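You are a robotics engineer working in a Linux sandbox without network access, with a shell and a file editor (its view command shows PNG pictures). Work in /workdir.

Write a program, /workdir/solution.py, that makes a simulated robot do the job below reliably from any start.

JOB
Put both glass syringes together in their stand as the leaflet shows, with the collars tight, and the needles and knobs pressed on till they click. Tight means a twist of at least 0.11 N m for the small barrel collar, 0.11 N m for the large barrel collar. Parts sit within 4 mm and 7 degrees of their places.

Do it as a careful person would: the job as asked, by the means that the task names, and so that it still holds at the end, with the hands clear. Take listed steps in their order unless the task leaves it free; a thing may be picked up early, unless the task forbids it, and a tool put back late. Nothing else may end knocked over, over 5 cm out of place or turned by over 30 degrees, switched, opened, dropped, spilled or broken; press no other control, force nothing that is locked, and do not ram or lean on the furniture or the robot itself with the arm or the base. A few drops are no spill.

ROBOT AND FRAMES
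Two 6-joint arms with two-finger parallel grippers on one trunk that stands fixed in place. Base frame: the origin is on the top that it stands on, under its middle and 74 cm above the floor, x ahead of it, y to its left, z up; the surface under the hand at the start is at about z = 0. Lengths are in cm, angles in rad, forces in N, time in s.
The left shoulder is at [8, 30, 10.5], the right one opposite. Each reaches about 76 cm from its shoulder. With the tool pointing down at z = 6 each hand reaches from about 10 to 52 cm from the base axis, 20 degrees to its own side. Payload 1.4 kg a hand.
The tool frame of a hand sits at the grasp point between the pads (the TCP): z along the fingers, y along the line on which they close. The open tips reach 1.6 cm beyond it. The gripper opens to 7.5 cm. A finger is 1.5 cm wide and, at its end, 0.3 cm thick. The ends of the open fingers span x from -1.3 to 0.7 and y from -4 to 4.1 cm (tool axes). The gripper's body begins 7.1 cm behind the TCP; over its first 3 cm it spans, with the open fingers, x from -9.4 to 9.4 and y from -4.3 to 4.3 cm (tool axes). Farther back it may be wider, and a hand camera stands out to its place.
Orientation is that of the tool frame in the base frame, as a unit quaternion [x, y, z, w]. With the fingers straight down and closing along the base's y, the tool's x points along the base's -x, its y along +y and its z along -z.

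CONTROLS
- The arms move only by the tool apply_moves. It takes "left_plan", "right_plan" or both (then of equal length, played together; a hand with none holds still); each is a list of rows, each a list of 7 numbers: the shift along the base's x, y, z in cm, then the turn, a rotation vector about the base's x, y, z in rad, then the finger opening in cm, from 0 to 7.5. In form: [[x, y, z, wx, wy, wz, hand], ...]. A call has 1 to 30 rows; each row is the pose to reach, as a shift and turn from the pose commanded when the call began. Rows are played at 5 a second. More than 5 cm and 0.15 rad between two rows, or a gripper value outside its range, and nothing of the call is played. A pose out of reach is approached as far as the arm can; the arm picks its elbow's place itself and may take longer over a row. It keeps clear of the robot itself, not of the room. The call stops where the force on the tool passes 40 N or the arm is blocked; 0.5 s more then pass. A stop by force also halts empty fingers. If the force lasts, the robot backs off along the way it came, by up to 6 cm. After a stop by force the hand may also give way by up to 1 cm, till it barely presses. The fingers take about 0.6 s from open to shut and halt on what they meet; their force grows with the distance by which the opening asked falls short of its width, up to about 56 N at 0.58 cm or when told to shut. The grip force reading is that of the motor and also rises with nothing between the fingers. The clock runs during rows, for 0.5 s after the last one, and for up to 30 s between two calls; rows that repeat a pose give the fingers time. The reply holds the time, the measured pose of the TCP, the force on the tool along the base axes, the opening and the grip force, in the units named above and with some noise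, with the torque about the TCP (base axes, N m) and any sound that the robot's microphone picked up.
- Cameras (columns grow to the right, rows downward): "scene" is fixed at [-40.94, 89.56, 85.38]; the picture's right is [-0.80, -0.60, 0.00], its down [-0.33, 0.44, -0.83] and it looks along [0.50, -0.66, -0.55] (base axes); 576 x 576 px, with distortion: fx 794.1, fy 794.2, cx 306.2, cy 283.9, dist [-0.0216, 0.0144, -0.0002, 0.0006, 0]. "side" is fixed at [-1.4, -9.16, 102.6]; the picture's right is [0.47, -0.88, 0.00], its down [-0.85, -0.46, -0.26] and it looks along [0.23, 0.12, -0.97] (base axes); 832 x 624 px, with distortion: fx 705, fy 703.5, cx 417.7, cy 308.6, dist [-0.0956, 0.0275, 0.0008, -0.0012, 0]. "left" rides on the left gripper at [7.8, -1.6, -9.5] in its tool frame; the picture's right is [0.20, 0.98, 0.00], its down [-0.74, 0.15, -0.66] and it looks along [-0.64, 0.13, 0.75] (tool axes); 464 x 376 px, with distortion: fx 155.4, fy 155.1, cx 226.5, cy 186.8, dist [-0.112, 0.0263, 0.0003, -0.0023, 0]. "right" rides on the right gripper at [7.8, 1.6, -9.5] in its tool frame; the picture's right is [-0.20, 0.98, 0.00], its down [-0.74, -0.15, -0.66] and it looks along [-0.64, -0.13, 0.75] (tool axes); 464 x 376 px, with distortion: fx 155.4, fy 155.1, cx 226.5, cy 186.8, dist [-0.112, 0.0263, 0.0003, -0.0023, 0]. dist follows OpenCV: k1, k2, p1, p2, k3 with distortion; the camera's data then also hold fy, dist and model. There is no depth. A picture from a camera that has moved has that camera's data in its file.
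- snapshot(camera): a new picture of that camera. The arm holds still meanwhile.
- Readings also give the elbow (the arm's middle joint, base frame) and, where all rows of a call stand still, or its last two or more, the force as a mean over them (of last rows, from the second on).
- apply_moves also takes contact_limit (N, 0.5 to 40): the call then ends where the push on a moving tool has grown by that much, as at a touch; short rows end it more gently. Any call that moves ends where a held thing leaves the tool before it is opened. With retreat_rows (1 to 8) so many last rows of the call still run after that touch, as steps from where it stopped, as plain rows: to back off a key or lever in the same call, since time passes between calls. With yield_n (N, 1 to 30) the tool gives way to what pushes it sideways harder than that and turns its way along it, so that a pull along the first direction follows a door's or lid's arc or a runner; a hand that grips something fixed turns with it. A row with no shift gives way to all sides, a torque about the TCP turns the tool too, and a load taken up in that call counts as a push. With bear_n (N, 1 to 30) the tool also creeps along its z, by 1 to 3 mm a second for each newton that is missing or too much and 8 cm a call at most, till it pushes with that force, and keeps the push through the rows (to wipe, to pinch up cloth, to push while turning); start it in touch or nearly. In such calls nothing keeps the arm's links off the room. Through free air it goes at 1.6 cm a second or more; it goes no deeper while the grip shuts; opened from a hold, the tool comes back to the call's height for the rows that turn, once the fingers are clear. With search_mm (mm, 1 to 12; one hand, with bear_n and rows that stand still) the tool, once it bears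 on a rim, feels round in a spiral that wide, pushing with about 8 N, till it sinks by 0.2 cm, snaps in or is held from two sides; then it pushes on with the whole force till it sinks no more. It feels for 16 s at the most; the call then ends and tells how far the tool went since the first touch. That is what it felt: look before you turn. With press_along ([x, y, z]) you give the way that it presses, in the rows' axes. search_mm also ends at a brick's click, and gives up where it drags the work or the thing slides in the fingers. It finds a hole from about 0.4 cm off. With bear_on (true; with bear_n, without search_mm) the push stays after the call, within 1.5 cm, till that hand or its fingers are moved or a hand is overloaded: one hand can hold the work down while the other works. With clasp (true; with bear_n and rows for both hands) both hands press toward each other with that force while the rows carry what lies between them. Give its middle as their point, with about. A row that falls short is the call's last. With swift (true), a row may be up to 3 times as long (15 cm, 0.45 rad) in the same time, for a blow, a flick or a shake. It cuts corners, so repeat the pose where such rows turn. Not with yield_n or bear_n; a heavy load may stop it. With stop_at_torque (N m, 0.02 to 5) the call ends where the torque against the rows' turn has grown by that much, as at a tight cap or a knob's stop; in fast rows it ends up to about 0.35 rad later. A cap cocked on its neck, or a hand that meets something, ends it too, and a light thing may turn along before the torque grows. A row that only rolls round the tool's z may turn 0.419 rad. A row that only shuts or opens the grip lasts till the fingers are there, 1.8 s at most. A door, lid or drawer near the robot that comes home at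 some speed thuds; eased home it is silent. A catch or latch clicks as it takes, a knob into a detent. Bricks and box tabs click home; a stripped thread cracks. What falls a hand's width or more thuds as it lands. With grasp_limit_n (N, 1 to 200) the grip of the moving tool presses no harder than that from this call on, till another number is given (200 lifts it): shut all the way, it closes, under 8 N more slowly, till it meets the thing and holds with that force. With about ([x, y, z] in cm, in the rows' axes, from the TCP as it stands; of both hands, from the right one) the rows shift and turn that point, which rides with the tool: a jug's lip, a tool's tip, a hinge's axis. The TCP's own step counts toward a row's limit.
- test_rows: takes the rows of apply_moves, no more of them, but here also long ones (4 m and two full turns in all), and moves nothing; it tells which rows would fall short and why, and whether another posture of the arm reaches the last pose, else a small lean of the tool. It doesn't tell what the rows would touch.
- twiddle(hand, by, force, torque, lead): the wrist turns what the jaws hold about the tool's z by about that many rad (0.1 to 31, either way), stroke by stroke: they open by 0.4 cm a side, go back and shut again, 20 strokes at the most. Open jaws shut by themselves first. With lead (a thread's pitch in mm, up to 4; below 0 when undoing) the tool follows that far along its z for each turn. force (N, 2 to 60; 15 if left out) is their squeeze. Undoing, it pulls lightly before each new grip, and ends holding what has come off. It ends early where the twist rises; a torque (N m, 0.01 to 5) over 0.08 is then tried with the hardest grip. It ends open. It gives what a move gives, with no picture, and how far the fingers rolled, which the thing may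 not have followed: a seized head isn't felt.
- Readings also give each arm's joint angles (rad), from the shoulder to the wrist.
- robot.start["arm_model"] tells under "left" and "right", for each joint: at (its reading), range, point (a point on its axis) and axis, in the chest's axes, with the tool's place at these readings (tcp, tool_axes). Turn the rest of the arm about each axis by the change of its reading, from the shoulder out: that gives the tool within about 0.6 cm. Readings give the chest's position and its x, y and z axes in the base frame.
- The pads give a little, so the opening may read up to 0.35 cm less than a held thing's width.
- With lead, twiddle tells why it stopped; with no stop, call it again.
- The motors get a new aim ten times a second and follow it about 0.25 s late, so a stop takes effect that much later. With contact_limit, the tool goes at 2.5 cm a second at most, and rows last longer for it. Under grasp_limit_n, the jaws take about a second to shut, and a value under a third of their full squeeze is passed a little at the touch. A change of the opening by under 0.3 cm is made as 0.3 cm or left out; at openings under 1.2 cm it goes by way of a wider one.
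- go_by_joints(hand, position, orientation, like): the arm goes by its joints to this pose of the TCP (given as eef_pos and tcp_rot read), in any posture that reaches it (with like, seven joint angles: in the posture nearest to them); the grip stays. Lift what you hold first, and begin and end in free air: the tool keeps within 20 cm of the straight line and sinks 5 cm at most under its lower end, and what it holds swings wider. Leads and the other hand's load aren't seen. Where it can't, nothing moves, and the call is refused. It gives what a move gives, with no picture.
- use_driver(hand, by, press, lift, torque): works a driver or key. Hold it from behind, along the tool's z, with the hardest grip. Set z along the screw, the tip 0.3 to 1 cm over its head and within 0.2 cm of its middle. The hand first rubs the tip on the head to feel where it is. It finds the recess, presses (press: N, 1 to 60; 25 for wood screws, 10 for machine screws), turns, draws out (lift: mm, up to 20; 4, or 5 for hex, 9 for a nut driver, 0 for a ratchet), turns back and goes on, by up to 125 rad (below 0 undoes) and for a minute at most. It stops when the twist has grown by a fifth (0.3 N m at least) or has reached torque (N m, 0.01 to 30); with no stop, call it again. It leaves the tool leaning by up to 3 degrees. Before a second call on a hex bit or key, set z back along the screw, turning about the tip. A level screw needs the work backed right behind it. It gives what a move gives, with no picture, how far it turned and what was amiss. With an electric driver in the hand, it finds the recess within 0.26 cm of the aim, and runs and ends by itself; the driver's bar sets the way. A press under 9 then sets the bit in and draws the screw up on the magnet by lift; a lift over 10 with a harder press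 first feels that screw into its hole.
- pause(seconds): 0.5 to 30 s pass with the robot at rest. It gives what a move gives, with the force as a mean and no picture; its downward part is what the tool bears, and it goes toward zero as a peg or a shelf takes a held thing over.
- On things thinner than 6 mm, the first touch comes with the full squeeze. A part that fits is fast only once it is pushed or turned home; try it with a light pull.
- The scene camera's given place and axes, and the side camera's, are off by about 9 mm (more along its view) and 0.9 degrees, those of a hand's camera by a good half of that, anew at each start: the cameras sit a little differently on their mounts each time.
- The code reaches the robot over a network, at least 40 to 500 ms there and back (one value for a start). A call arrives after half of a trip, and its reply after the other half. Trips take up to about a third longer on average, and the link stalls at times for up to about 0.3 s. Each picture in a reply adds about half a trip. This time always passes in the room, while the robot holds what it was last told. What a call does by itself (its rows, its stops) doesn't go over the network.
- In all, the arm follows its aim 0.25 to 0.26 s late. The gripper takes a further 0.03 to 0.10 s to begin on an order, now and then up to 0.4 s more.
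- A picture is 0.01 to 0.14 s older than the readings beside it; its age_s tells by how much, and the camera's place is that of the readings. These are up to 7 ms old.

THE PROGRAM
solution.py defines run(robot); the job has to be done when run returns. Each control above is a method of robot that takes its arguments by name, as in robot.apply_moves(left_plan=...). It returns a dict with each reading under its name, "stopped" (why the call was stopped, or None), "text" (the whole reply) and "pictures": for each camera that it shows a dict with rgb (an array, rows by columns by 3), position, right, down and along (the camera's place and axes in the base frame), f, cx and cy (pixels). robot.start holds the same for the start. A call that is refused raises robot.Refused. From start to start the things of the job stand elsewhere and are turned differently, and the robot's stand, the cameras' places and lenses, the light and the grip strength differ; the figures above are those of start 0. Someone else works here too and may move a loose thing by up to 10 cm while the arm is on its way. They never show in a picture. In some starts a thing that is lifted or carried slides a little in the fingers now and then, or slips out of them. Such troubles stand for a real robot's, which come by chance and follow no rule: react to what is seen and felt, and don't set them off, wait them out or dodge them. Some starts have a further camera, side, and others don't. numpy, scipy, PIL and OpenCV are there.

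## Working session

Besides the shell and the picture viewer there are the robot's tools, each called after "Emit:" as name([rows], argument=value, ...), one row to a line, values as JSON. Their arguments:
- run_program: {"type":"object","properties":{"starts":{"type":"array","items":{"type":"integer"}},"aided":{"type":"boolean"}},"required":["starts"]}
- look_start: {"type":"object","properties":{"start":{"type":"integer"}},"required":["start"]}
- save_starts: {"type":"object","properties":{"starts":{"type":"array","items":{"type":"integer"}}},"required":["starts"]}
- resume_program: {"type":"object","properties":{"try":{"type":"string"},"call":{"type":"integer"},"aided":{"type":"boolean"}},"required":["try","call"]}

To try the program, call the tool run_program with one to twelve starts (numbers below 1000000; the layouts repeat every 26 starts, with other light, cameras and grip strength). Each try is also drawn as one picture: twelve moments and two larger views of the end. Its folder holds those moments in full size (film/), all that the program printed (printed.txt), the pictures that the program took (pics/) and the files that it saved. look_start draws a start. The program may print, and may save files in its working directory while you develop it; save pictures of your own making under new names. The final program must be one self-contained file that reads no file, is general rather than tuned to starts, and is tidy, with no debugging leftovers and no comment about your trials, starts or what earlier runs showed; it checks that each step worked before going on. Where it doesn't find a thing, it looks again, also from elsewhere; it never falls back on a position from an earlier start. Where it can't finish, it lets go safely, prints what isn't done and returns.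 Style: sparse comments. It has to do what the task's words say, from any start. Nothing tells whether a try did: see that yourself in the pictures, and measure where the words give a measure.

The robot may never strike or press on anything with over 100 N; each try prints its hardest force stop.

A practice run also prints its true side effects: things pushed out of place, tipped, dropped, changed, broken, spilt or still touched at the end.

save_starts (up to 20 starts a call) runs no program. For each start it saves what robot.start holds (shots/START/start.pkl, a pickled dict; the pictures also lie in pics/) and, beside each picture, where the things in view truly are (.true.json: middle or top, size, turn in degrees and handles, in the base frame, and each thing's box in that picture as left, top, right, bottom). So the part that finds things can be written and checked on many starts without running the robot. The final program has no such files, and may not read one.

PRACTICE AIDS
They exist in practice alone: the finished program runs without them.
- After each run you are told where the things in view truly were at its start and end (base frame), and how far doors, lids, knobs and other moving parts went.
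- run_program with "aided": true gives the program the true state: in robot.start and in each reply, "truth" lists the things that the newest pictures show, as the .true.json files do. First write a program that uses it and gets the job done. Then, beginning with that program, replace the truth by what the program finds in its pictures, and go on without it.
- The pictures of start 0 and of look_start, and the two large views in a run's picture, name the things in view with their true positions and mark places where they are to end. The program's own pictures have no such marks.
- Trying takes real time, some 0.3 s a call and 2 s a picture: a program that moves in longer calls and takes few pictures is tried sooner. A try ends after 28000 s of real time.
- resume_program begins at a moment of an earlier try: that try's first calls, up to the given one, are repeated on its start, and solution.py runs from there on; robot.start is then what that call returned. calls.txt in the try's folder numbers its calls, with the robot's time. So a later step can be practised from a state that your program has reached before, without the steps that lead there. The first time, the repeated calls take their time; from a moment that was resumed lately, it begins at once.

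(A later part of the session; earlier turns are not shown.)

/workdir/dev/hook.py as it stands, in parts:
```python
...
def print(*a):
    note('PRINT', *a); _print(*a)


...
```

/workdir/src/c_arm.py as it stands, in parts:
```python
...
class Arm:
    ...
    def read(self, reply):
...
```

```bash
cd /workdir && python3 - <<'P'
import glob,re
for f in sorted(glob.glob('runs/03[0-3]_*/log.txt')):
    L=open(f).read().split('\n')
    for i,l in enumerate(L):
        if 'DONE fit needle' in l:
            j=i
            while j>0 and 'watchers' not in L[j]: j-=1
            seg=[re.sub(r'^\[\d+ \d+s\]\s*','',x) for x in L[j:i] if ' lower' in x or 'press' in x or 'snap' in x]
            seg=[s.replace('press ','p').replace('!! None ','') for s in seg]
            print(f[5:16], ' | '.join(s for s in seg[:2] if 'lower' in s).replace('lower ',''), '||', ' '.join(re.sub(r'p(\d+): (\S+) \(\S+ (\S+); \S+\)',r'\1:\2/\3',s) for s in seg[2:-2]))
P
```

```text
031_start30 -0.05/0.03(1;0.06) 0.38/-0.19(1;0.02) 0.65/-0.26(1;0.05) | 1.14/0.01(0;0.03) 1.59/0.07(2;0.04) 2.08/-0.01(1;0.05) || lower 2.14/0.19(3;0.02) 2.18/0.39(0;0.00) 2.19/0.62(-1;0.02) lower -0.00/-0.08(0;0.03) 0.11/0.01(0;0.02) 0.34/-0.02(0;0.05) 0.59/-0.07(-1;0.01) lower 0.96/0.13(0;0.02) 1.49/0.10(1;0.07) 2.06/0.02(1;0.06) lower 2.11/0.20(1;0.05) 2.11/0.45(3;0.05) 2.15/0.65(3;0.03) lower -0.19/-0.10(0;0.01) 0.01/-0.11(-0;0.09) lower 0.09/0.14(2;0.15) 0.11/0.31(-2;0.04) 0.09/0.53(0;0.11) 3:0.14/0.07 snap 6:0.48/0.09
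031_start30 -0.05/0.03(1;0.06) 0.38/-0.19(1;0.02) 0.65/-0.26(1;0.05) | 1.14/0.01(0;0.03) 1.59/0.07(2;0.04) 2.08/-0.01(1;0.05) || lower 2.14/0.19(3;0.02) 2.18/0.39(0;0.00) 2.19/0.62(-1;0.02) lower -0.00/-0.08(0;0.03) 0.11/0.01(0;0.02) 0.34/-0.02(0;0.05) 0.59/-0.07(-1;0.01) lower 0.96/0.13(0;0.02) 1.49/0.10(1;0.07) 2.06/0.02(1;0.06) lower 2.11/0.20(1;0.05) 2.11/0.45(3;0.05) 2.15/0.65(3;0.03) lower -0.19/-0.10(0;0.01) 0.01/-0.11(-0;0.09) lower 0.09/0.14(2;0.15) 0.11/0.31(-2;0.04) 0.09/0.53(0;0.11) 3:0.14/0.07 snap 6:0.48/0.09 3:0.50/0.09 0:0.64/0.02 lower -0.11/0.03(0;0.07) 0.11/0.01(-1;0.06) 0.59/-0.28(1;0.06) lower -0.01/0.01(1;0.01) 0.25/-0.04(1;0.01) 0.33/0.08(-0;0.01) 0.52/0.10(1;0.03) lower 0.91/0.11(-0;0.09) 1.50/0.02(-0;0.08) 2.00/0.02(1;0.05) lower 2.17/0.09(2;0.03) 2.18/0.33(2;0.01) 2.17/0.59(5;0.02) lower -0.08/0.05(1;0.13) lower 0.03/0.09(1;0.10) 0.08/0.23(2;0.12) 0.11/0.40(2;0.18) 0.15/0.54(5;0.11) 3:0.18/0.01 6:0.14/0.01 9:0.19/0.03 12:0.34/0.16 15:0.54/0.05 snap 18:0.76/0.07
031_start44 -0.27/0.17(2;0.09) -0.09/0.19(0;0.12) 0.18/0.12(0;0.11) 0.43/0.07(2;0.04) 0.55/0.12(-1;0.07) | 1.10/-0.05(1;0.03) 1.67/-0.12(0;0.02) 1.95/-0.07(1;0.02) || lower 2.13/0.07(2;0.06) 2.14/0.31(3;0.03) 2.15/0.55(3;0.04) 2.16/0.79(3;0.03) lower -0.06/0.10(2;0.08) -0.01/0.24(-0;0.04) 0.08/0.35(-0;0.02) 0.20/0.43(1;0.02) 0.34/0.49(0;0.01) 0.57/0.46(-0;0.02) lower 1.21/-0.14(2;0.04) 1.81/-0.24(2;0.05) 2.12/-0.36(-0;0.08) lower 2.16/0.21(4;0.04) 2.14/0.48(3;0.01) 2.16/0.71(4;0.03) lower -0.22/0.17(-1;0.10) -0.08/0.22(1;0.05) lower 0.06/0.07(-2;0.12) 0.08/0.24(2;0.12) 0.15/0.38(2;0.14) 0.19/0.54(3;0.15) 3:0.13/0.07 6:0.15/0.12 9:0.26/0.08 snap 12:0.48/0.07
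031_start44 -0.27/0.17(2;0.09) -0.09/0.19(0;0.12) 0.18/0.12(0;0.11) 0.43/0.07(2;0.04) 0.55/0.12(-1;0.07) | 1.10/-0.05(1;0.03) 1.67/-0.12(0;0.02) 1.95/-0.07(1;0.02) || lower 2.13/0.07(2;0.06) 2.14/0.31(3;0.03) 2.15/0.55(3;0.04) 2.16/0.79(3;0.03) lower -0.06/0.10(2;0.08) -0.01/0.24(-0;0.04) 0.08/0.35(-0;0.02) 0.20/0.43(1;0.02) 0.34/0.49(0;0.01) 0.57/0.46(-0;0.02) lower 1.21/-0.14(2;0.04) 1.81/-0.24(2;0.05) 2.12/-0.36(-0;0.08) lower 2.16/0.21(4;0.04) 2.14/0.48(3;0.01) 2.16/0.71(4;0.03) lower -0.22/0.17(-1;0.10) -0.08/0.22(1;0.05) lower 0.06/0.07(-2;0.12) 0.08/0.24(2;0.12) 0.15/0.38(2;0.14) 0.19/0.54(3;0.15) 3:0.13/0.07 6:0.15/0.12 9:0.26/0.08 snap 12:0.48/0.07 6:0.58/0.05 0:0.61/0.10 lower -0.07/0.03(2;0.03) 0.01/0.15(1;0.04) 0.18/0.18(-1;0.05) 0.38/0.18(1;0.07) 0.79/-0.03(0;0.02) lower -0.14/0.10(1;0.05) 0.14/0.02(2;0.09) 0.23/0.13(0;0.02) 0.42/0.14(3;0.02) 0.51/0.23(-0;0.04) lower 0.97/0.04(1;0.03) 1.77/-0.26(1;0.01) 1.84/-0.10(2;0.04) 2.13/-0.23(-1;0.02) lower 2.14/0.24(2;0.04) 2.20/0.43(4;0.02) 2.20/0.68(4;0.03) lower -0.08/0.05(0;0.14) lower 0.06/0.06(-3;0.02) 0.09/0.23(1;0.11) 0.14/0.38(2;0.09) 0.22/0.50(2;0.15) 3:0.19/0.05 6:0.26/0.08 snap 9:0.51/0.06
031_start52 -0.06/0.07(1;0.02) 0.10/0.12(0;0.06) 0.34/0.07(1;0.03) 0.56/0.05(1;0.05) | 1.10/-0.04(1;0.05) 1.48/0.08(0;0.04) 2.05/0.01(2;0.03) || lower 2.19/0.12(1;0.06) 2.20/0.37(5;0.06) 2.22/0.61(6;0.05) lower -0.25/0.16(-1;0.08) 0.05/0.06(-2;0.08) 0.16/0.15(1;0.01) 0.53/-0.03(3;0.02) lower 0.95/0.08(0;0.05) 1.50/0.04(-0;0.04) 1.95/0.08(2;0.07) lower 2.11/0.09(2;0.03) 2.11/0.34(6;0.10) 2.24/0.47(5;0.06) 2.26/0.70(9;0.06) lower -0.20/0.19(1;0.02) -0.06/0.25(2;0.05) lower 0.04/0.11(2;0.11) 0.12/0.24(-1;0.09) 0.17/0.40(2;0.06) 0.28/0.48(4;0.10) 0.34/0.64(2;0.11) 3:0.25/0.15 6:0.35/0.16 9:0.47/0.16 12:0.58/0.15 snap 15:0.79/0.17
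031_start52 -0.06/0.07(1;0.02) 0.10/0.12(0;0.06) 0.34/0.07(1;0.03) 0.56/0.05(1;0.05) | 1.10/-0.04(1;0.05) 1.48/0.08(0;0.04) 2.05/0.01(2;0.03) || lower 2.19/0.12(1;0.06) 2.20/0.37(5;0.06) 2.22/0.61(6;0.05) lower -0.25/0.16(-1;0.08) 0.05/0.06(-2;0.08) 0.16/0.15(1;0.01) 0.53/-0.03(3;0.02) lower 0.95/0.08(0;0.05) 1.50/0.04(-0;0.04) 1.95/0.08(2;0.07) lower 2.11/0.09(2;0.03) 2.11/0.34(6;0.10) 2.24/0.47(5;0.06) 2.26/0.70(9;0.06) lower -0.20/0.19(1;0.02) -0.06/0.25(2;0.05) lower 0.04/0.11(2;0.11) 0.12/0.24(-1;0.09) 0.17/0.40(2;0.06) 0.28/0.48(4;0.10) 0.34/0.64(2;0.11) 3:0.25/0.15 6:0.35/0.16 9:0.47/0.16 12:0.58/0.15 snap 15:0.79/0.17 7:0.76/0.06 0:0.72/0.08 lower -0.26/0.19(3;0.04) 0.00/0.13(-0;0.03) 0.16/0.17(1;0.00) 0.37/0.16(1;0.00) 0.64/0.09(0;0.02) lower -0.20/0.06(1;0.03) -0.02/0.09(1;0.04) 0.14/0.13(0;0.03) 0.29/0.17(1;0.04) 0.66/-0.00(1;0.04) lower 1.21/-0.05(1;0.04) 1.69/-0.03(0;0.02) 1.97/-0.01(-2;0.03) lower 2.15/0.08(1;0.02) 2.17/0.32(7;0.02) 2.20/0.54(4;0.08) 2.23/0.77(8;0.10) lower -0.14/0.08(1;0.03) 0.01/0.07(0;0.04) lower 0.07/0.14(2;0.02) 0.11/0.32(2;0.08) 0.16/0.48(2;0.12) 0.23/0.61(4;0.15) 3:0.18/0.06 6:0.32/0.05 9:0.41/0.07 snap 12:0.72/0.08
031_start71 -0.03/-0.01(0;0.06) 0.09/0.07(2;0.09) 0.13/0.23(0;0.01) 0.30/0.27(0;0.02) 0.51/0.25(0;0.09) | 1.20/-0.19(-1;0.02) 1.71/-0.20(-0;0.03) 2.03/-0.23(1;0.03) || lower 2.10/0.18(2;0.02) 2.12/0.41(3;0.03) 2.13/0.65(2;0.01) lower -0.21/0.02(2;0.04) 0.15/-0.13(0;0.02) 0.47/-0.26(2;0.01) 0.72/-0.37(-0;0.04) lower 1.15/0.07(2;0.04) 1.65/0.07(0;0.04) 2.01/0.05(3;0.10) lower 2.15/0.11(-2;0.09) 2.14/0.37(2;0.06) 2.14/0.62(2;0.04) lower -0.08/0.04(0;0.10) lower -0.01/0.13(3;0.11) 0.09/0.23(3;0.14) 0.12/0.40(2;0.08) 0.19/0.52(4;0.09) 3:0.15/0.03 6:0.18/0.03 9:0.26/0.06 12:0.39/0.10 snap 15:0.69/0.07
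031_start71 -0.03/-0.01(0;0.06) 0.09/0.07(2;0.09) 0.13/0.23(0;0.01) 0.30/0.27(0;0.02) 0.51/0.25(0;0.09) | 1.20/-0.19(-1;0.02) 1.71/-0.20(-0;0.03) 2.03/-0.23(1;0.03) || lower 2.10/0.18(2;0.02) 2.12/0.41(3;0.03) 2.13/0.65(2;0.01) lower -0.21/0.02(2;0.04) 0.15/-0.13(0;0.02) 0.47/-0.26(2;0.01) 0.72/-0.37(-0;0.04) lower 1.15/0.07(2;0.04) 1.65/0.07(0;0.04) 2.01/0.05(3;0.10) lower 2.15/0.11(-2;0.09) 2.14/0.37(2;0.06) 2.14/0.62(2;0.04) lower -0.08/0.04(0;0.10) lower -0.01/0.13(3;0.11) 0.09/0.23(3;0.14) 0.12/0.40(2;0.08) 0.19/0.52(4;0.09) 3:0.15/0.03 6:0.18/0.03 9:0.26/0.06 12:0.39/0.10 snap 15:0.69/0.07 7:0.60/0.01 0:0.64/0.07 lower -0.19/0.20(0;0.03) 0.13/0.09(-4;0.04) 0.21/0.20(1;0.04) 0.56/0.06(-0;0.01) 0.74/0.02(-0;0.00) lower -0.16/0.12(0;0.02) 0.00/0.16(0;0.05) 0.26/0.10(1;0.01) 0.49/0.07(1;0.04) lower 1.17/-0.17(1;0.07) 1.55/-0.05(-1;0.03) 2.00/-0.04(0;0.02) lower 2.17/0.08(2;0.05) 2.15/0.34(2;0.06) 2.17/0.56(4;0.04) lower -0.07/0.07(1;0.08) lower -0.09/0.22(-3;0.09) -0.08/0.41(-0;0.06) 0.02/0.51(2;0.05) 3:-0.03/0.03 6:0.08/0.18 9:0.20/0.24 12:0.19/0.25 snap 15:0.36/0.07
031_start77 -0.23/0.22(-1;0.09) -0.28/0.46(1;0.11) 0.07/0.30(-0;0.02) 0.08/0.49(-0;0.06) 0.31/0.47(1;0.03) 0.59/0.39(-0;0.01) | 1.38/-0.29(1;0.03) 1.78/-0.18(2;0.04) 2.03/-0.21(1;0.08) || lower 2.19/0.09(-2;0.07) 2.19/0.33(2;0.03) 2.22/0.55(3;0.05) 2.24/0.78(2;0.04) lower -0.06/0.02(-2;0.10) 0.08/0.08(0;0.06) 0.36/0.01(0;0.07) 0.52/0.05(1;0.06) lower 1.02/0.00(1;0.07) 1.54/-0.02(0;0.02) 2.06/-0.08(2;0.03) lower 2.10/0.21(1;0.03) 2.09/0.46(3;0.03) 2.13/0.66(0;0.03) lower -0.04/0.04(0;0.09) lower -0.00/0.15(-0;0.12) 0.07/0.27(1;0.12) 0.08/0.45(1;0.13) 0.14/0.58(4;0.15) 3:0.11/0.04 6:0.16/0.08 9:0.25/0.04 snap 12:0.51/0.01
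031_start77 -0.23/0.22(-1;0.09) -0.28/0.46(1;0.11) 0.07/0.30(-0;0.02) 0.08/0.49(-0;0.06) 0.31/0.47(1;0.03) 0.59/0.39(-0;0.01) | 1.38/-0.29(1;0.03) 1.78/-0.18(2;0.04) 2.03/-0.21(1;0.08) || lower 2.19/0.09(-2;0.07) 2.19/0.33(2;0.03) 2.22/0.55(3;0.05) 2.24/0.78(2;0.04) lower -0.06/0.02(-2;0.10) 0.08/0.08(0;0.06) 0.36/0.01(0;0.07) 0.52/0.05(1;0.06) lower 1.02/0.00(1;0.07) 1.54/-0.02(0;0.02) 2.06/-0.08(2;0.03) lower 2.10/0.21(1;0.03) 2.09/0.46(3;0.03) 2.13/0.66(0;0.03) lower -0.04/0.04(0;0.09) lower -0.00/0.15(-0;0.12) 0.07/0.27(1;0.12) 0.08/0.45(1;0.13) 0.14/0.58(4;0.15) 3:0.11/0.04 6:0.16/0.08 9:0.25/0.04 snap 12:0.51/0.01 6:0.51/0.03 0:0.57/0.13 lower -0.12/0.02(2;0.02) 0.18/-0.08(1;0.04) 0.45/-0.14(1;0.07) 0.67/-0.17(4;0.08) lower 0.07/-0.12(-0;0.05) 0.12/0.02(1;0.03) 0.27/0.07(0;0.01) 0.51/0.04(-0;0.04) lower 1.10/-0.09(-1;0.05) 1.47/0.04(-0;0.03) 1.93/0.07(1;0.04) lower 2.13/0.06(2;0.06) 2.13/0.30(3;0.04) 2.15/0.51(1;0.02) 2.18/0.73(3;0.03) lower -0.08/0.01(2;0.02) lower 0.17/-0.05(0;0.09) 0.23/0.10(2;0.06) 0.28/0.23(2;0.09) 0.30/0.41(4;0.08) 0.35/0.55(3;0.10) 3:0.31/0.08 snap 6:0.45/0.07
031_start81 -0.12/0.15(1;0.05) 0.12/0.12(1;0.03) 0.15/0.29(1;0.01) 0.45/0.19(0;0.07) 0.76/0.02(1;0.05) | 1.22/0.04(1;0.01) 1.82/-0.07(1;0.04) 1.94/0.01(0;0.06) || lower 2.06/0.14(3;0.03) 2.09/0.36(3;0.04) 2.11/0.61(4;0.04) lower 0.07/-0.15(-2;0.14) 0.09/0.02(-1;0.14) 0.21/0.12(2;0.02) 0.63/-0.10(-2;0.05) lower 0.92/0.20(1;0.07) 1.50/0.12(0;0.12) 2.07/0.05(2;0.03) lower 2.11/0.22(3;0.04) 2.14/0.47(4;0.02) 2.18/0.71(3;0.03) lower -0.21/0.21(1;0.03) -0.07/0.29(-2;0.07) lower -0.07/0.21(0;0.06) 0.02/0.34(1;0.04) 0.13/0.44(0;0.06) 0.16/0.64(-1;0.11) 3:0.05/0.16 6:0.30/0.10 snap 9:0.53/0.18
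031_start81 -0.12/0.15(1;0.05) 0.12/0.12(1;0.03) 0.15/0.29(1;0.01) 0.45/0.19(0;0.07) 0.76/0.02(1;0.05) | 1.22/0.04(1;0.01) 1.82/-0.07(1;0.04) 1.94/0.01(0;0.06) || lower 2.06/0.14(3;0.03) 2.09/0.36(3;0.04) 2.11/0.61(4;0.04) lower 0.07/-0.15(-2;0.14) 0.09/0.02(-1;0.14) 0.21/0.12(2;0.02) 0.63/-0.10(-2;0.05) lower 0.92/0.20(1;0.07) 1.50/0.12(0;0.12) 2.07/0.05(2;0.03) lower 2.11/0.22(3;0.04) 2.14/0.47(4;0.02) 2.18/0.71(3;0.03) lower -0.21/0.21(1;0.03) -0.07/0.29(-2;0.07) lower -0.07/0.21(0;0.06) 0.02/0.34(1;0.04) 0.13/0.44(0;0.06) 0.16/0.64(-1;0.11) 3:0.05/0.16 6:0.30/0.10 snap 9:0.53/0.18 4:0.60/0.04 0:0.64/0.07 lower -0.07/0.07(0;0.02) 0.24/-0.05(1;0.03) 0.40/-0.00(2;0.02) 0.65/-0.03(1;0.02) lower -0.20/0.14(0;0.03) -0.01/0.14(-1;0.08) 0.29/0.04(2;0.03) 0.57/-0.04(0;0.02) lower 1.01/0.05(-0;0.02) 1.51/0.06(0;0.02) 1.97/0.09(1;0.05) lower 2.06/0.19(4;0.06) 2.09/0.43(1;0.04) 2.11/0.68(4;0.01) lower -0.14/0.14(0;0.03) -0.11/0.28(1;0.05) lower -0.03/0.13(-1;0.05) 0.06/0.24(0;0.08) 0.07/0.45(3;0.13) 0.14/0.61(3;0.12) 3:0.04/0.05 6:0.10/0.10 9:0.22/0.13 snap 12:0.44/0.19
031_start85 0.01/-0.08(-1;0.02) 0.15/-0.02(0;0.04) 0.29/0.04(1;0.06) 0.51/0.02(-1;0.04) | 1.08/-0.07(1;0.04) 1.57/-0.06(0;0.02) 2.04/-0.10(2;0.02) || lower 2.09/0.20(2;0.02) 2.09/0.45(3;0.02) 2.10/0.69(6;0.02) lower 0.09/-0.11(-4;0.13) 0.30/-0.12(1;0.12) 0.46/-0.08(-1;0.08) 0.64/-0.12(0;0.02) lower 1.13/0.01(0;0.02) 1.65/-0.01(1;0.01) 2.04/-0.05(1;0.03) lower 2.16/0.13(0;0.05) 2.16/0.38(3;0.06) 2.16/0.63(-3;0.04) lower -0.25/0.20(1;0.03) -0.11/0.26(0;0.02) lower -0.03/0.12(0;0.07) 0.03/0.26(2;0.11) 0.09/0.40(3;0.09) 0.13/0.56(2;0.11) 3:0.06/0.05 6:0.12/0.05 9:0.22/0.01 12:0.31/0.03 snap 15:0.66/0.04
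031_start85 0.01/-0.08(-1;0.02) 0.15/-0.02(0;0.04) 0.29/0.04(1;0.06) 0.51/0.02(-1;0.04) | 1.08/-0.07(1;0.04) 1.57/-0.06(0;0.02) 2.04/-0.10(2;0.02) || lower 2.09/0.20(2;0.02) 2.09/0.45(3;0.02) 2.10/0.69(6;0.02) lower 0.09/-0.11(-4;0.13) 0.30/-0.12(1;0.12) 0.46/-0.08(-1;0.08) 0.64/-0.12(0;0.02) lower 1.13/0.01(0;0.02) 1.65/-0.01(1;0.01) 2.04/-0.05(1;0.03) lower 2.16/0.13(0;0.05) 2.16/0.38(3;0.06) 2.16/0.63(-3;0.04) lower -0.25/0.20(1;0.03) -0.11/0.26(0;0.02) lower -0.03/0.12(0;0.07) 0.03/0.26(2;0.11) 0.09/0.40(3;0.09) 0.13/0.56(2;0.11) 3:0.06/0.05 6:0.12/0.05 9:0.22/0.01 12:0.31/0.03 snap 15:0.66/0.04 7:0.56/0.06 0:0.61/0.07 lower -0.10/0.03(0;0.08) 0.02/0.11(-4;0.08) 0.14/0.19(2;0.06) 0.50/0.03(-1;0.04) 0.68/0.05(1;0.06) lower -0.07/0.01(1;0.04) 0.16/-0.02(2;0.01) 0.32/0.02(-0;0.03) 0.56/-0.02(-0;0.02) lower 1.04/0.02(2;0.03) 1.50/0.06(-3;0.04) 1.86/0.20(1;0.05) 2.07/0.14(1;0.03) lower 2.14/0.18(0;0.03) 2.15/0.42(2;0.06) 2.16/0.66(2;0.08) lower -0.12/0.12(1;0.01) lower 0.02/0.06(1;0.07) 0.08/0.20(-2;0.07) 0.13/0.35(1;0.06) 0.22/0.47(2;0.08) 0.21/0.69(3;0.13) 3:0.16/0.04 6:0.17/0.03 9:0.32/0.04 snap 12:0.56/0.02
031_start86 -0.26/0.21(2;0.05) -0.20/0.34(1;0.04) -0.00/0.35(0;0.03) 0.13/0.41(0;0.02) 0.36/0.38(2;0.02) 0.58/0.36(1;0.04) | 1.19/-0.11(1;0.08) 1.77/-0.18(1;0.06) 1.99/-0.17(-0;0.07) || lower 2.15/0.08(-0;0.04) 2.19/0.30(0;0.05) 2.19/0.53(3;0.06) 2.21/0.75(-1;0.05) lower -0.08/-0.02(0;0.07) 0.15/-0.05(-0;0.02) 0.33/-0.03(1;0.04) 0.48/0.01(0;0.04) lower 0.73/0.25(-1;0.03) 1.27/0.21(1;0.01) 1.83/0.15(2;0.06) 1.91/0.23(2;0.05) lower 2.14/0.03(1;0.06) 2.17/0.25(3;0.10) 2.17/0.49(4;0.04) 2.15/0.75(4;0.02) lower -0.25/0.23(0;0.05) -0.07/0.25(0;0.07) lower 0.12/0.01(-1;0.08) 0.11/0.22(1;0.09) 0.15/0.36(1;0.07) 0.24/0.47(4;0.10) 0.25/0.66(4;0.11) 3:0.20/0.02 6:0.25/0.04 9:0.40/0.04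 snap 12:0.47/0.09
031_start86 -0.26/0.21(2;0.05) -0.20/0.34(1;0.04) -0.00/0.35(0;0.03) 0.13/0.41(0;0.02) 0.36/0.38(2;0.02) 0.58/0.36(1;0.04) | 1.19/-0.11(1;0.08) 1.77/-0.18(1;0.06) 1.99/-0.17(-0;0.07) || lower 2.15/0.08(-0;0.04) 2.19/0.30(0;0.05) 2.19/0.53(3;0.06) 2.21/0.75(-1;0.05) lower -0.08/-0.02(0;0.07) 0.15/-0.05(-0;0.02) 0.33/-0.03(1;0.04) 0.48/0.01(0;0.04) lower 0.73/0.25(-1;0.03) 1.27/0.21(1;0.01) 1.83/0.15(2;0.06) 1.91/0.23(2;0.05) lower 2.14/0.03(1;0.06) 2.17/0.25(3;0.10) 2.17/0.49(4;0.04) 2.15/0.75(4;0.02) lower -0.25/0.23(0;0.05) -0.07/0.25(0;0.07) lower 0.12/0.01(-1;0.08) 0.11/0.22(1;0.09) 0.15/0.36(1;0.07) 0.24/0.47(4;0.10) 0.25/0.66(4;0.11) 3:0.20/0.02 6:0.25/0.04 9:0.40/0.04 snap 12:0.47/0.09 6:0.54/0.05 0:0.61/0.11 lower -0.01/-0.07(1;0.02) 0.20/-0.08(0;0.01) 0.53/-0.22(1;0.03) 0.73/-0.24(1;0.04) lower -0.03/-0.09(1;0.01) 0.15/-0.08(2;0.04) 0.41/-0.13(1;0.04) 0.59/-0.13(0;0.05) lower 0.94/0.15(0;0.01) 1.49/0.11(0;0.06) 1.95/0.15(-0;0.06) lower 2.08/0.12(-1;0.05) 2.15/0.29(2;0.03) 2.20/0.48(-2;0.03) 2.21/0.71(-1;0.03) lower -0.08/0.06(2;0.12) lower 0.03/0.11(-2;0.22) -0.05/0.40(3;0.08) 0.00/0.56(4;0.14) 3:-0.05/0.30 6:-0.03/0.22 9:-0.04/0.16 12:-0.07/0.18 15:-0.11/0.16 18:-0.09/0.19 21:0.16/0.24 10:-0.04/0.13 0:0.66/0.58 lower -0.27/0.18(1;0.04) -0.12/0.23(2;0.08) lower -0.07/0.16(-2;0.01) -0.03/0.33(2;0.13) -0.04/0.55(2;0.10) 3:0.02/0.11 6:0.18/0.09 9:0.34/0.02 snap 12:0.54/0.01
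031_start89 0.06/-0.03(-3;0.08) 0.08/0.15(1;0.02) 0.42/0.01(0;0.04) 0.60/0.01(0;0.02) | 1.16/-0.06(2;0.02) 1.66/-0.05(-1;0.04) 1.85/0.10(1;0.02) 1.98/0.11(-0;0.04) || lower 2.17/0.06(1;0.05) 2.18/0.31(-0;0.07) 2.19/0.55(4;0.08) 2.20/0.79(3;0.08) lower -0.12/0.07(-1;0.05) 0.11/0.04(1;0.03) 0.36/-0.01(1;0.07) 0.50/0.05(0;0.06) lower 1.03/-0.02(2;0.07) 1.55/-0.04(0;0.04) 2.03/-0.07(1;0.00) lower 2.14/0.14(2;0.00) 2.23/0.30(0;0.06) 2.17/0.62(4;0.05) lower -0.24/0.24(-1;0.05) -0.15/0.35(0;0.01) 0.01/0.34(2;0.02) lower 0.13/0.08(1;0.08) 0.22/0.19(2;0.11) 0.25/0.36(3;0.10) 0.32/0.49(4;0.12) 0.37/0.64(3;0.14) 3:0.32/0.13 6:0.36/0.12 snap 9:0.68/0.09
031_start89 0.06/-0.03(-3;0.08) 0.08/0.15(1;0.02) 0.42/0.01(0;0.04) 0.60/0.01(0;0.02) | 1.16/-0.06(2;0.02) 1.66/-0.05(-1;0.04) 1.85/0.10(1;0.02) 1.98/0.11(-0;0.04) || lower 2.17/0.06(1;0.05) 2.18/0.31(-0;0.07) 2.19/0.55(4;0.08) 2.20/0.79(3;0.08) lower -0.12/0.07(-1;0.05) 0.11/0.04(1;0.03) 0.36/-0.01(1;0.07) 0.50/0.05(0;0.06) lower 1.03/-0.02(2;0.07) 1.55/-0.04(0;0.04) 2.03/-0.07(1;0.00) lower 2.14/0.14(2;0.00) 2.23/0.30(0;0.06) 2.17/0.62(4;0.05) lower -0.24/0.24(-1;0.05) -0.15/0.35(0;0.01) 0.01/0.34(2;0.02) lower 0.13/0.08(1;0.08) 0.22/0.19(2;0.11) 0.25/0.36(3;0.10) 0.32/0.49(4;0.12) 0.37/0.64(3;0.14) 3:0.32/0.13 6:0.36/0.12 snap 9:0.68/0.09 4:0.63/0.02 0:0.66/0.09 lower -0.08/0.01(-1;0.03) 0.15/-0.02(1;0.05) 0.29/0.04(-0;0.02) 0.44/0.09(-0;0.07) 0.72/0.01(0;0.06) lower -0.21/0.12(-0;0.01) 0.09/0.02(1;0.05) 0.25/0.07(1;0.11) 0.54/-0.02(1;0.03) lower 0.90/0.14(0;0.01) 1.43/0.11(1;0.01) 2.07/-0.03(2;0.04) lower 2.21/0.11(1;0.03) 2.24/0.33(3;0.06) 2.25/0.57(4;0.08) lower -0.16/0.17(1;0.03) -0.10/0.26(-0;0.05) lower 0.06/0.05(2;0.17) 0.02/0.28(1;0.18) 0.06/0.44(3;0.13) 0.09/0.62(3;0.23) 3:0.14/0.24 6:0.32/0.25 9:0.47/0.20 snap 12:0.75/0.14
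031_start90 0.09/0.12(0;0.02) 0.65/-0.23(0;0.02) | 1.15/0.00(2;0.03) 1.57/0.07(2;0.06) 1.81/0.27(-0;0.04) 1.88/0.39(1;0.02) || lower 2.11/0.02(-0;0.01) 2.24/0.14(-2;0.06) 2.24/0.38(3;0.08) 2.24/0.63(-0;0.08) lower -0.16/0.07(1;0.03) 0.12/-0.01(1;0.05) 0.30/0.01(0;0.02) 0.59/-0.08(1;0.04) lower 1.04/0.05(-0;0.04) 1.62/-0.03(0;0.05) 2.01/-0.04(0;0.06) lower 2.01/0.25(0;0.04) 2.14/0.38(1;0.04) 2.19/0.58(4;0.03) lower -0.21/0.21(0;0.04) 0.05/0.16(1;0.05) lower 0.06/0.19(-0;0.09) 0.14/0.32(2;0.09) 0.19/0.47(1;0.11) 0.21/0.66(0;0.05) 3:0.13/0.13 6:0.29/0.04 snap 9:0.51/0.09
031_start90 0.09/0.12(0;0.02) 0.65/-0.23(0;0.02) | 1.15/0.00(2;0.03) 1.57/0.07(2;0.06) 1.81/0.27(-0;0.04) 1.88/0.39(1;0.02) || lower 2.11/0.02(-0;0.01) 2.24/0.14(-2;0.06) 2.24/0.38(3;0.08) 2.24/0.63(-0;0.08) lower -0.16/0.07(1;0.03) 0.12/-0.01(1;0.05) 0.30/0.01(0;0.02) 0.59/-0.08(1;0.04) lower 1.04/0.05(-0;0.04) 1.62/-0.03(0;0.05) 2.01/-0.04(0;0.06) lower 2.01/0.25(0;0.04) 2.14/0.38(1;0.04) 2.19/0.58(4;0.03) lower -0.21/0.21(0;0.04) 0.05/0.16(1;0.05) lower 0.06/0.19(-0;0.09) 0.14/0.32(2;0.09) 0.19/0.47(1;0.11) 0.21/0.66(0;0.05) 3:0.13/0.13 6:0.29/0.04 snap 9:0.51/0.09 4:0.56/0.02 0:0.61/0.05 lower -0.09/0.19(-2;0.03) -0.05/0.35(0;0.10) 0.47/0.03(1;0.06) 0.68/0.01(1;0.06) lower -0.22/0.20(0;0.06) -0.21/0.39(1;0.05) 0.29/0.09(0;0.08) 0.56/0.02(-3;0.06) lower 0.99/0.07(0;0.05) 1.32/0.24(1;0.08) 1.83/0.23(2;0.02) 1.96/0.27(-1;0.01) lower 2.12/0.09(0;0.05) 2.15/0.31(2;0.01) 2.18/0.54(2;0.05) 2.20/0.77(0;0.02) lower -0.06/0.04(0;0.08) lower 0.02/0.11(3;0.11) 0.05/0.28(2;0.09) 0.15/0.37(2;0.14) 0.19/0.53(2;0.15) 3:0.15/0.05 6:0.22/0.07 9:0.35/0.04 snap 12:0.56/0.11
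031_start91 0.09/-0.07(1;0.04) 0.30/-0.07(0;0.06) 0.38/0.05(-0;0.02) 0.76/-0.13(1;0.02) | 1.31/-0.05(2;0.05) 1.60/0.16(2;0.02) 1.96/0.20(1;0.01) || lower 2.11/0.10(2;0.02) 2.12/0.34(3;0.02) 2.14/0.59(5;0.04) lower -0.32/0.18(-0;0.06) -0.24/0.31(2;0.11) 0.24/0.03(-0;0.05) 0.27/0.20(0;0.06) 0.69/-0.02(2;0.01) lower 1.17/0.02(0;0.03) 1.78/-0.09(-0;0.05) 1.98/-0.08(0;0.04) lower 2.14/0.09(1;0.04) 2.14/0.35(2;0.05) 2.18/0.57(1;0.01) lower -0.16/0.15(-0;0.03) -0.03/0.18(0;0.11) lower 0.05/0.12(0;0.07) 0.08/0.29(1;0.04) 0.08/0.49(2;0.06) 0.21/0.57(3;0.08) 3:0.09/0.05 6:0.19/0.05 snap 9:0.41/0.07
031_start91 0.09/-0.07(1;0.04) 0.30/-0.07(0;0.06) 0.38/0.05(-0;0.02) 0.76/-0.13(1;0.02) | 1.31/-0.05(2;0.05) 1.60/0.16(2;0.02) 1.96/0.20(1;0.01) || lower 2.11/0.10(2;0.02) 2.12/0.34(3;0.02) 2.14/0.59(5;0.04) lower -0.32/0.18(-0;0.06) -0.24/0.31(2;0.11) 0.24/0.03(-0;0.05) 0.27/0.20(0;0.06) 0.69/-0.02(2;0.01) lower 1.17/0.02(0;0.03) 1.78/-0.09(-0;0.05) 1.98/-0.08(0;0.04) lower 2.14/0.09(1;0.04) 2.14/0.35(2;0.05) 2.18/0.57(1;0.01) lower -0.16/0.15(-0;0.03) -0.03/0.18(0;0.11) lower 0.05/0.12(0;0.07) 0.08/0.29(1;0.04) 0.08/0.49(2;0.06) 0.21/0.57(3;0.08) 3:0.09/0.05 6:0.19/0.05 snap 9:0.41/0.07 4:0.54/0.07 0:0.62/0.08 lower -0.18/0.18(0;0.03) -0.03/0.23(0;0.02) 0.36/0.04(0;0.06) 0.48/0.11(1;0.04) 0.68/0.12(1;0.02) lower -0.25/0.18(-0;0.06) -0.15/0.27(1;0.06) 0.22/0.10(2;0.06) 0.49/0.04(3;0.05) lower 1.07/-0.09(1;0.03) 1.59/-0.10(-0;0.03) 1.94/-0.04(0;0.05) lower 2.13/0.06(0;0.02) 2.15/0.30(2;0.03) 2.17/0.53(2;0.04) 2.17/0.79(4;0.04) lower 0.01/-0.09(1;0.09) lower 0.07/0.14(-0;0.05) 0.01/0.40(4;0.02) -0.02/0.63(0;0.04) 3:0.00/0.08 6:0.14/0.07 9:0.16/0.11 snap 12:0.23/0.12
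031_start92 0.44/-0.24(1;0.05) 0.67/-0.32(1;0.04) | 1.22/-0.05(1;0.03) 1.62/0.05(2;0.05) 2.00/0.06(1;0.01) || lower 2.08/0.18(-1;0.02) 2.13/0.37(-1;0.04) 2.14/0.62(1;0.10) lower -0.03/-0.04(-0;0.01) 0.16/-0.03(0;0.05) 0.27/0.06(2;0.01) 0.53/0.00(2;0.01) lower 1.05/-0.02(0;0.01) 1.41/0.12(1;0.02) 1.95/0.08(0;0.02) lower 2.13/0.07(-0;0.05) 2.12/0.33(2;0.01) 2.15/0.56(4;0.03) lower -0.09/-0.06(2;0.06) lower 0.02/0.09(2;0.07) 0.02/0.29(1;0.02) 0.01/0.50(1;0.04) 3:0.05/0.09 6:0.09/0.10 9:0.10/0.13 12:0.25/0.20 snap 15:0.48/0.03
031_start92 0.44/-0.24(1;0.05) 0.67/-0.32(1;0.04) | 1.22/-0.05(1;0.03) 1.62/0.05(2;0.05) 2.00/0.06(1;0.01) || lower 2.08/0.18(-1;0.02) 2.13/0.37(-1;0.04) 2.14/0.62(1;0.10) lower -0.03/-0.04(-0;0.01) 0.16/-0.03(0;0.05) 0.27/0.06(2;0.01) 0.53/0.00(2;0.01) lower 1.05/-0.02(0;0.01) 1.41/0.12(1;0.02) 1.95/0.08(0;0.02) lower 2.13/0.07(-0;0.05) 2.12/0.33(2;0.01) 2.15/0.56(4;0.03) lower -0.09/-0.06(2;0.06) lower 0.02/0.09(2;0.07) 0.02/0.29(1;0.02) 0.01/0.50(1;0.04) 3:0.05/0.09 6:0.09/0.10 9:0.10/0.13 12:0.25/0.20 snap 15:0.48/0.03 7:0.53/0.05 0:0.53/0.15 lower 0.21/-0.30(1;0.04) 0.37/-0.26(3;0.05) 0.39/-0.08(2;0.07) 0.48/0.03(1;0.04) 0.49/0.22(2;0.07) 0.86/0.05(2;0.05) lower -0.13/0.07(2;0.03) 0.09/0.05(0;0.01) 0.13/0.21(2;0.09) 0.29/0.26(0;0.09) 0.50/0.25(1;0.04) lower 0.90/0.10(-0;0.04) 1.58/-0.08(2;0.07) 2.04/-0.11(0;0.03) lower 2.13/0.16(2;0.04) 2.15/0.39(3;0.02) 2.16/0.63(4;0.02) lower 0.08/-0.10(1;0.08) lower 0.16/0.12(2;0.04) 0.18/0.31(2;0.05) 0.20/0.50(2;0.09) 3:0.18/0.07 6:0.20/0.06 9:0.31/0.15 snap 12:0.55/0.10
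033_start30 | -0.01/0.11(-1;0.05) -0.03/0.33(1;0.03) 0.08/0.42(0;0.05) 0.14/0.57(-2;0.02) || 3:0.18/0.07 snap 6:0.49/0.13
033_start30 | -0.17/0.28(0;0.08) -0.04/0.34(-0;0.08) -0.00/0.50(3;0.16) || 3:-0.04/0.11 6:0.11/0.11 9:0.19/0.11 12:0.42/0.12 15:0.58/0.08 snap 18:0.77/0.14
033_start33 -0.18/0.18(-0;0.05) -0.10/0.28(1;0.01) | -0.01/0.11(2;0.10) 0.06/0.24(-1;0.10) 0.18/0.32(3;0.15) 0.20/0.50(2;0.15) || 3:0.15/0.04 6:0.15/0.07 9:0.31/0.07 snap 12:0.56/0.08
033_start33 -0.05/-0.08(3;0.08) | 0.02/0.13(3;0.12) 0.04/0.31(-0;0.07) 0.09/0.46(2;0.07) 0.18/0.57(2;0.12) || 3:0.12/0.09 6:0.14/0.05 9:0.16/0.03 12:0.29/0.06 snap 15:0.48/0.05
033_start44 -0.21/0.18(1;0.12) -0.05/0.22(1;0.08) | 0.03/0.12(1;0.08) 0.12/0.23(-1;0.09) 0.21/0.34(2;0.14) 0.20/0.55(3;0.19) || 3:0.17/0.02 6:0.23/0.06 9:0.32/0.17 snap 12:0.58/0.09
033_start44 -0.14/0.10(2;0.04) -0.02/0.12(1;0.06) | 0.06/0.12(2;0.04) 0.11/0.27(-1;0.05) 0.19/0.39(2;0.10) 0.21/0.57(4;0.06) || 3:0.16/0.08 6:0.26/0.06 snap 9:0.48/0.02
033_start46 -0.06/0.06(0;0.05) | 0.22/-0.08(2;0.11) 0.25/0.08(0;0.05) 0.27/0.26(1;0.04) 0.31/0.42(2;0.10) 0.33/0.60(3;0.13) || 3:0.26/0.05 6:0.21/0.10 9:0.18/0.15 12:0.14/0.17 snap 15:0.35/0.15
033_start46 -0.29/0.19(1;0.05) -0.08/0.18(1;0.10) | 0.10/0.02(-1;0.06) 0.16/0.16(-1;0.09) 0.15/0.36(2;0.05) 0.20/0.51(2;0.07) || 3:0.16/0.04 6:0.26/0.07 snap 9:0.52/0.09
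033_start48 -0.20/0.21(1;0.09) -0.07/0.28(2;0.19) | -0.05/0.19(2;0.15) -0.02/0.36(3;0.22) -0.02/0.56(2;0.19) || 3:0.10/0.13 6:0.24/0.12 9:0.42/0.11 snap 12:0.57/0.05
033_start48 -0.09/0.09(1;0.10) | 0.03/0.08(0;0.04) 0.12/0.19(-0;0.12) 0.16/0.36(3;0.12) 0.26/0.45(4;0.16) 0.28/0.64(4;0.11) || 3:0.22/0.09 6:0.28/0.08 snap 9:0.48/0.14
033_start58 -0.22/0.22(0;0.08) -0.05/0.25(-2;0.00) | -0.00/0.15(2;0.07) -0.01/0.34(2;0.20) 0.02/0.51(3;0.20) || 3:0.02/0.14 6:0.02/0.12 9:0.05/0.31 12:0.08/0.24 15:0.35/0.17 18:0.36/0.18 21:0.55/0.10 10:0.19/0.22 0:0.00/0.05 lower -0.22/0.16(0;0.03) -0.05/0.19(0;0.06) lower 0.09/0.06(2;0.02) 0.17/0.18(2;0.01) 0.26/0.28(3;0.06) 0.28/0.46(4;0.03) 0.32/0.62(4;0.05) 3:0.31/0.04 6:0.41/0.02 snap 9:0.61/0.10
033_start58 0.07/-0.16(1;0.10) | 0.05/0.22(1;0.05) 0.12/0.35(3;0.11) 0.16/0.50(4;0.14) || 3:0.14/0.05 6:0.26/0.13 9:0.32/0.12 12:0.44/0.21 snap 15:0.63/0.04
033_start61 -0.24/0.19(0;0.01) -0.08/0.24(-0;0.04) | 0.01/0.10(3;0.07) 0.08/0.25(2;0.11) 0.19/0.34(3;0.15) 0.19/0.54(5;0.13) || 3:0.17/0.02 6:0.20/0.08 9:0.47/0.12 snap 12:0.65/0.08
033_start61 -0.09/0.08(2;0.01) | 0.00/0.12(1;0.07) 0.09/0.23(3;0.10) 0.14/0.38(2;0.08) 0.21/0.52(6;0.12) || 3:0.15/0.12 6:0.25/0.13 9:0.34/0.05 snap 12:0.62/0.04
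033_start71 -0.14/0.12(-1;0.09) -0.04/0.16(2;0.09) | 0.00/0.16(2;0.09) 0.08/0.28(2;0.11) 0.13/0.42(3;0.12) 0.14/0.61(4;0.11) || 3:0.11/0.03 6:0.14/0.11 9:0.24/0.10 12:0.29/0.12 snap 15:0.69/0.08
033_start71 -0.18/0.15(0;0.03) -0.07/0.22(1;0.04) | -0.03/0.16(0;0.03) 0.01/0.32(-1;0.08) 0.03/0.51(0;0.08) || 3:0.11/0.10 6:0.09/0.15 9:0.19/0.14 12:0.26/0.18 snap 15:0.40/0.14
033_start77 -0.25/0.12(1;0.12) -0.19/0.26(1;0.05) -0.01/0.27(1;0.03) | 0.11/0.08(-0;0.12) 0.11/0.28(3;0.13) 0.15/0.42(4;0.14) 0.21/0.55(4;0.14) || 3:0.13/0.07 6:0.16/0.04 9:0.27/0.06 snap 12:0.60/0.05
033_start77 0.00/-0.04(1;0.07) | 0.06/0.13(1;0.04) 0.18/0.21(2;0.08) 0.22/0.36(3;0.12) 0.22/0.55(2;0.11) || 3:0.24/0.02 6:0.30/0.03 snap 9:0.53/0.03
033_start89 -0.07/0.06(1;0.05) | 0.04/0.10(0;0.14) 0.16/0.18(1;0.03) 0.17/0.36(-1;0.13) 0.23/0.51(3;0.15) || 3:0.20/0.03 6:0.34/0.04 9:0.50/0.07 snap 12:0.68/0.11
033_start89 -0.21/0.15(-2;0.04) -0.01/0.15(-3;0.05) | 0.07/0.12(1;0.02) 0.19/0.20(2;0.05) 0.26/0.33(4;0.07) 0.28/0.51(4;0.13) || 3:0.24/0.05 6:0.31/0.09 9:0.44/0.08 snap 12:0.79/0.09
033_start90 -0.06/0.06(1;0.05) | -0.06/0.20(-0;0.06) -0.03/0.38(2;0.07) 0.10/0.46(1;0.10) 0.14/0.62(0;0.05) || 3:0.03/0.15 6:0.27/0.09 snap 9:0.51/0.15
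033_start92 | 0.14/-0.06(2;0.08) 0.17/0.11(-2;0.06) 0.17/0.31(1;0.02) 0.20/0.48(2;0.09) 0.22/0.66(-2;0.05) || 3:0.17/0.18 6:0.24/0.07 9:0.36/0.12 12:0.41/0.14 snap 15:0.59/0.12
033_start92 -0.17/0.18(1;0.07) -0.01/0.18(2;0.03) | 0.12/0.08(1;0.04) 0.16/0.24(1;0.05) 0.20/0.41(1;0.10) 0.25/0.56(4;0.12) || 3:0.20/0.09 6:0.23/0.06 9:0.33/0.05 snap 12:0.55/0.07
```

Emit:
resume_program(try="035_start100", call=168, aided=true)

```text
start 100: the program ran to its end; ended at 275 s after 2 calls; force stops 0; side effects: sy barrel small is still touched; picture: runs/045_start100/film.png
truly, at the start (base frame, cm): syringe stand middle [42.1, 16.7, 5.9], turned 75.0 degrees; small syringe barrel middle [42.8, 49.8, 4.1], turned -103.0 degrees; small syringe plunger middle [36.8, -0.9, 5.2], turned -78.0 degrees; large syringe barrel middle [40.7, 40.1, 4.7], turned -103.0 degrees; large syringe plunger middle [38.9, -10.7, 5.8], turned -78.0 degrees; capped syringe needle middle [23.1, 42.1, 3.8], turned -84.0 degrees; small barrel collar middle [23.6, 10.6, 0.7], turned -73.0 degrees; thumb knob middle [55.4, -5.5, 0.8], turned -63.0 degrees; capped syringe needle middle [23.7, 36.2, 3.8], turned -84.0 degrees; large barrel collar middle [18.2, -0.3, 0.7], turned -101.0 degrees; thumb knob middle [17.0, -16.8, 0.8], turned 52.0 degrees; barrel block middle [41.8, 45.0, 1.7], turned -103.0 degrees; needle block middle [23.4, 39.2, 2.2], turned -84.0 degrees; leaflet middle [62.0, 23.4, 13.3], turned -92.0 degrees; plunger block middle [37.8, -5.8, 0.8], turned -78.0 degrees
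truly, at the end (base frame, cm): syringe stand middle [42.1, 16.7, 5.9], turned 75.0 degrees; small syringe barrel middle [23.2, 42.2, 10.7], turned -125.0 degrees; small syringe plunger middle [36.8, -0.9, 5.2], turned -78.0 degrees; large syringe barrel middle [43.4, 21.6, 12.9], turned -132.0 degrees; large syringe plunger middle [38.9, -10.7, 5.8], turned -78.0 degrees; capped syringe needle middle [22.7, 42.0, 3.9], turned -77.0 degrees; small barrel collar middle [23.6, 10.6, 0.7], turned -73.0 degrees; thumb knob middle [55.4, -5.5, 0.8], turned -63.0 degrees; capped syringe needle middle [23.7, 36.2, 3.8], turned -84.0 degrees; large barrel collar middle [18.2, -0.3, 0.7], turned -101.0 degrees; thumb knob middle [17.0, -16.8, 0.8], turned 52.0 degrees; needle block middle [23.4, 39.2, 2.2], turned -84.0 degrees; barrel block middle [41.7, 44.9, 1.7], turned -103.0 degrees; leaflet middle [62.0, 23.4, 13.3], turned -92.0 degrees; plunger block middle [37.8, -5.8, 0.8], turned -78.0 degrees
{'t': 274.3, 'left_eef_pos': [22.78, 42.37, 12.83], 'left_ft_force': [0.6, 0.4, -0.2], 'left_opening': 1.88, 'stopped': None}
small syringe barrel [23.2, 42.2, 10.7] -125.0 179
capped syringe needle [22.7, 42.0, 3.8] -78.0 176
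capped syringe needle [23.7, 36.2, 3.8] -84.0 180
needle block [23.4, 39.2, 2.2] -84.0 0
```

```bash
cd /workdir && sed -n '/def edges/,$p' src/d_things.py | head -150; grep -n "def \|^class " src/e_*.py; grep -n "needle" src/e_*.py
```

```text
    def edges(self, view, things):
        """For each thing, its edge points and tangents in the world that the view should show."""
        found = []
        for thing in things:
            p, R = thing.frame()
            P, T = outline(thing.solids, (view.eye - p) @ R, .02 * norm(view.eye - thing.point(thing.height / 2)))
            P, T = P @ R.T + p, T @ R.T
            keep = view.sees(P)[0] & (norm(np.cross(T, unit(P - view.eye))) > .25)
            found.append((P[keep], T[keep]))
        P = np.vstack([P for P, _ in found])
        parts = np.split(~self.hides(P, view.eye), np.cumsum([len(P) for P, _ in found])[:-1])
        return [(P[keep], T[keep]) for (P, T), keep in zip(found, parts)]

    def fit(self, view, things):
        origins = [thing.point(thing.height / 2) for thing in things]

        def sample():
            view.place()
            parts = [view.edges(P, T, origin) for (P, T), origin in zip(self.edges(view, things), origins)]
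            uv, normals = (np.vstack([part[k] for part in parts]) for k in (0, 1))
            return block_diag(*[part[2] for part in parts]), lambda reach: view.peaks(uv, normals, reach)

        view.place()
        K = np.vstack([thing.jacobian(origin) - view.jacobian(origin) for thing, origin in zip(things, origins)])
        noise = np.concatenate([np.repeat([.0015 * norm(origin - view.eye), .001], 3) for origin in origins])
        surprise = fit_edges(self.belief, K, noise, sample)
        view.place()
        return surprise

    def support(self, view, things, lengthwise=True):
        """For each thing, how surely the picture shows each of its edge points, with or without those along it."""
        out = []
        view.place()
        for thing, (P, T) in zip(things, self.edges(view, things)):
            if not lengthwise and thing.oblong:
                P, T = (a[abs(T @ thing.frame()[1][:, 0]) < .999] for a in (P, T))
            uv, normals, _ = view.edges(P, T, view.eye)
            out.append(assign(*view.peaks(uv, normals, 3), np.zeros(len(P)), .7)[1] if len(P) else np.zeros(0))
        return out
src/e_view.py:14:class View:
src/e_view.py:17:    def __init__(self, picture, arm, other):
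src/e_view.py:29:    def place(self):
src/e_view.py:33:    def jacobian(self, point):
src/e_view.py:36:    def pixels(self, X):
src/e_view.py:45:    def project(self, P):
src/e_view.py:48:    def bearings(self, uv):
src/e_view.py:55:    def mask_robot(self):
src/e_view.py:75:    def sees(self, P, border=4):
src/e_view.py:82:    def at(self, image, uv):
src/e_view.py:86:    def peaks(self, uv, normals, reach, rising=False, keep=4):
src/e_view.py:100:    def edges(self, P, T, origin):
src/e_view.py:107:    def features(self):
src/e_view.py:117:    def colours(self):
src/e_wfit.py:13:def hand_edges(hand, width):
src/e_wfit.py:24:def assign(places, strength, expected, spread):
src/e_wfit.py:30:def fit_edges(belief, K, noise, sample):
src/e_wfit.py:57:def fit_hand(view):
src/e_wfit.py:63:    def sample():
src/e_wfit.py:72:def match_views(views, belief):
src/e_xmap.py:10:def grid_at(z):
src/e_xmap.py:14:def table_map(views, heights, known=()):
src/e_xmap.py:36:def find_table(scene, views):
src/e_xmap.py:47:def footprint_scores(within, around, hx, hy, r, yaws, rim):
src/e_xmap.py:61:def candidates(scene, thing, views, count):
src/e_xmap.py:84:def fill(scene, block):
src/e_xmap.py:91:def fit_stored(scene, views, things):
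src/e_xmap.py:102:def find(scene, thing, views):
src/e_xmap.py:130:def turn_round(scene, thing):
src/e_xmap.py:135:def ends_evidence(scene, thing, view):
src/e_xmap.py:7:HOLDS = {'barrel block': ('barrel', .4, 1), 'plunger block': ('plunger', .6, 1), 'needle block': ('needle', .6, .6)}
src/e_xmap.py:67:    black = thing.kind == 'knob' or thing.name == 'needle block'
```

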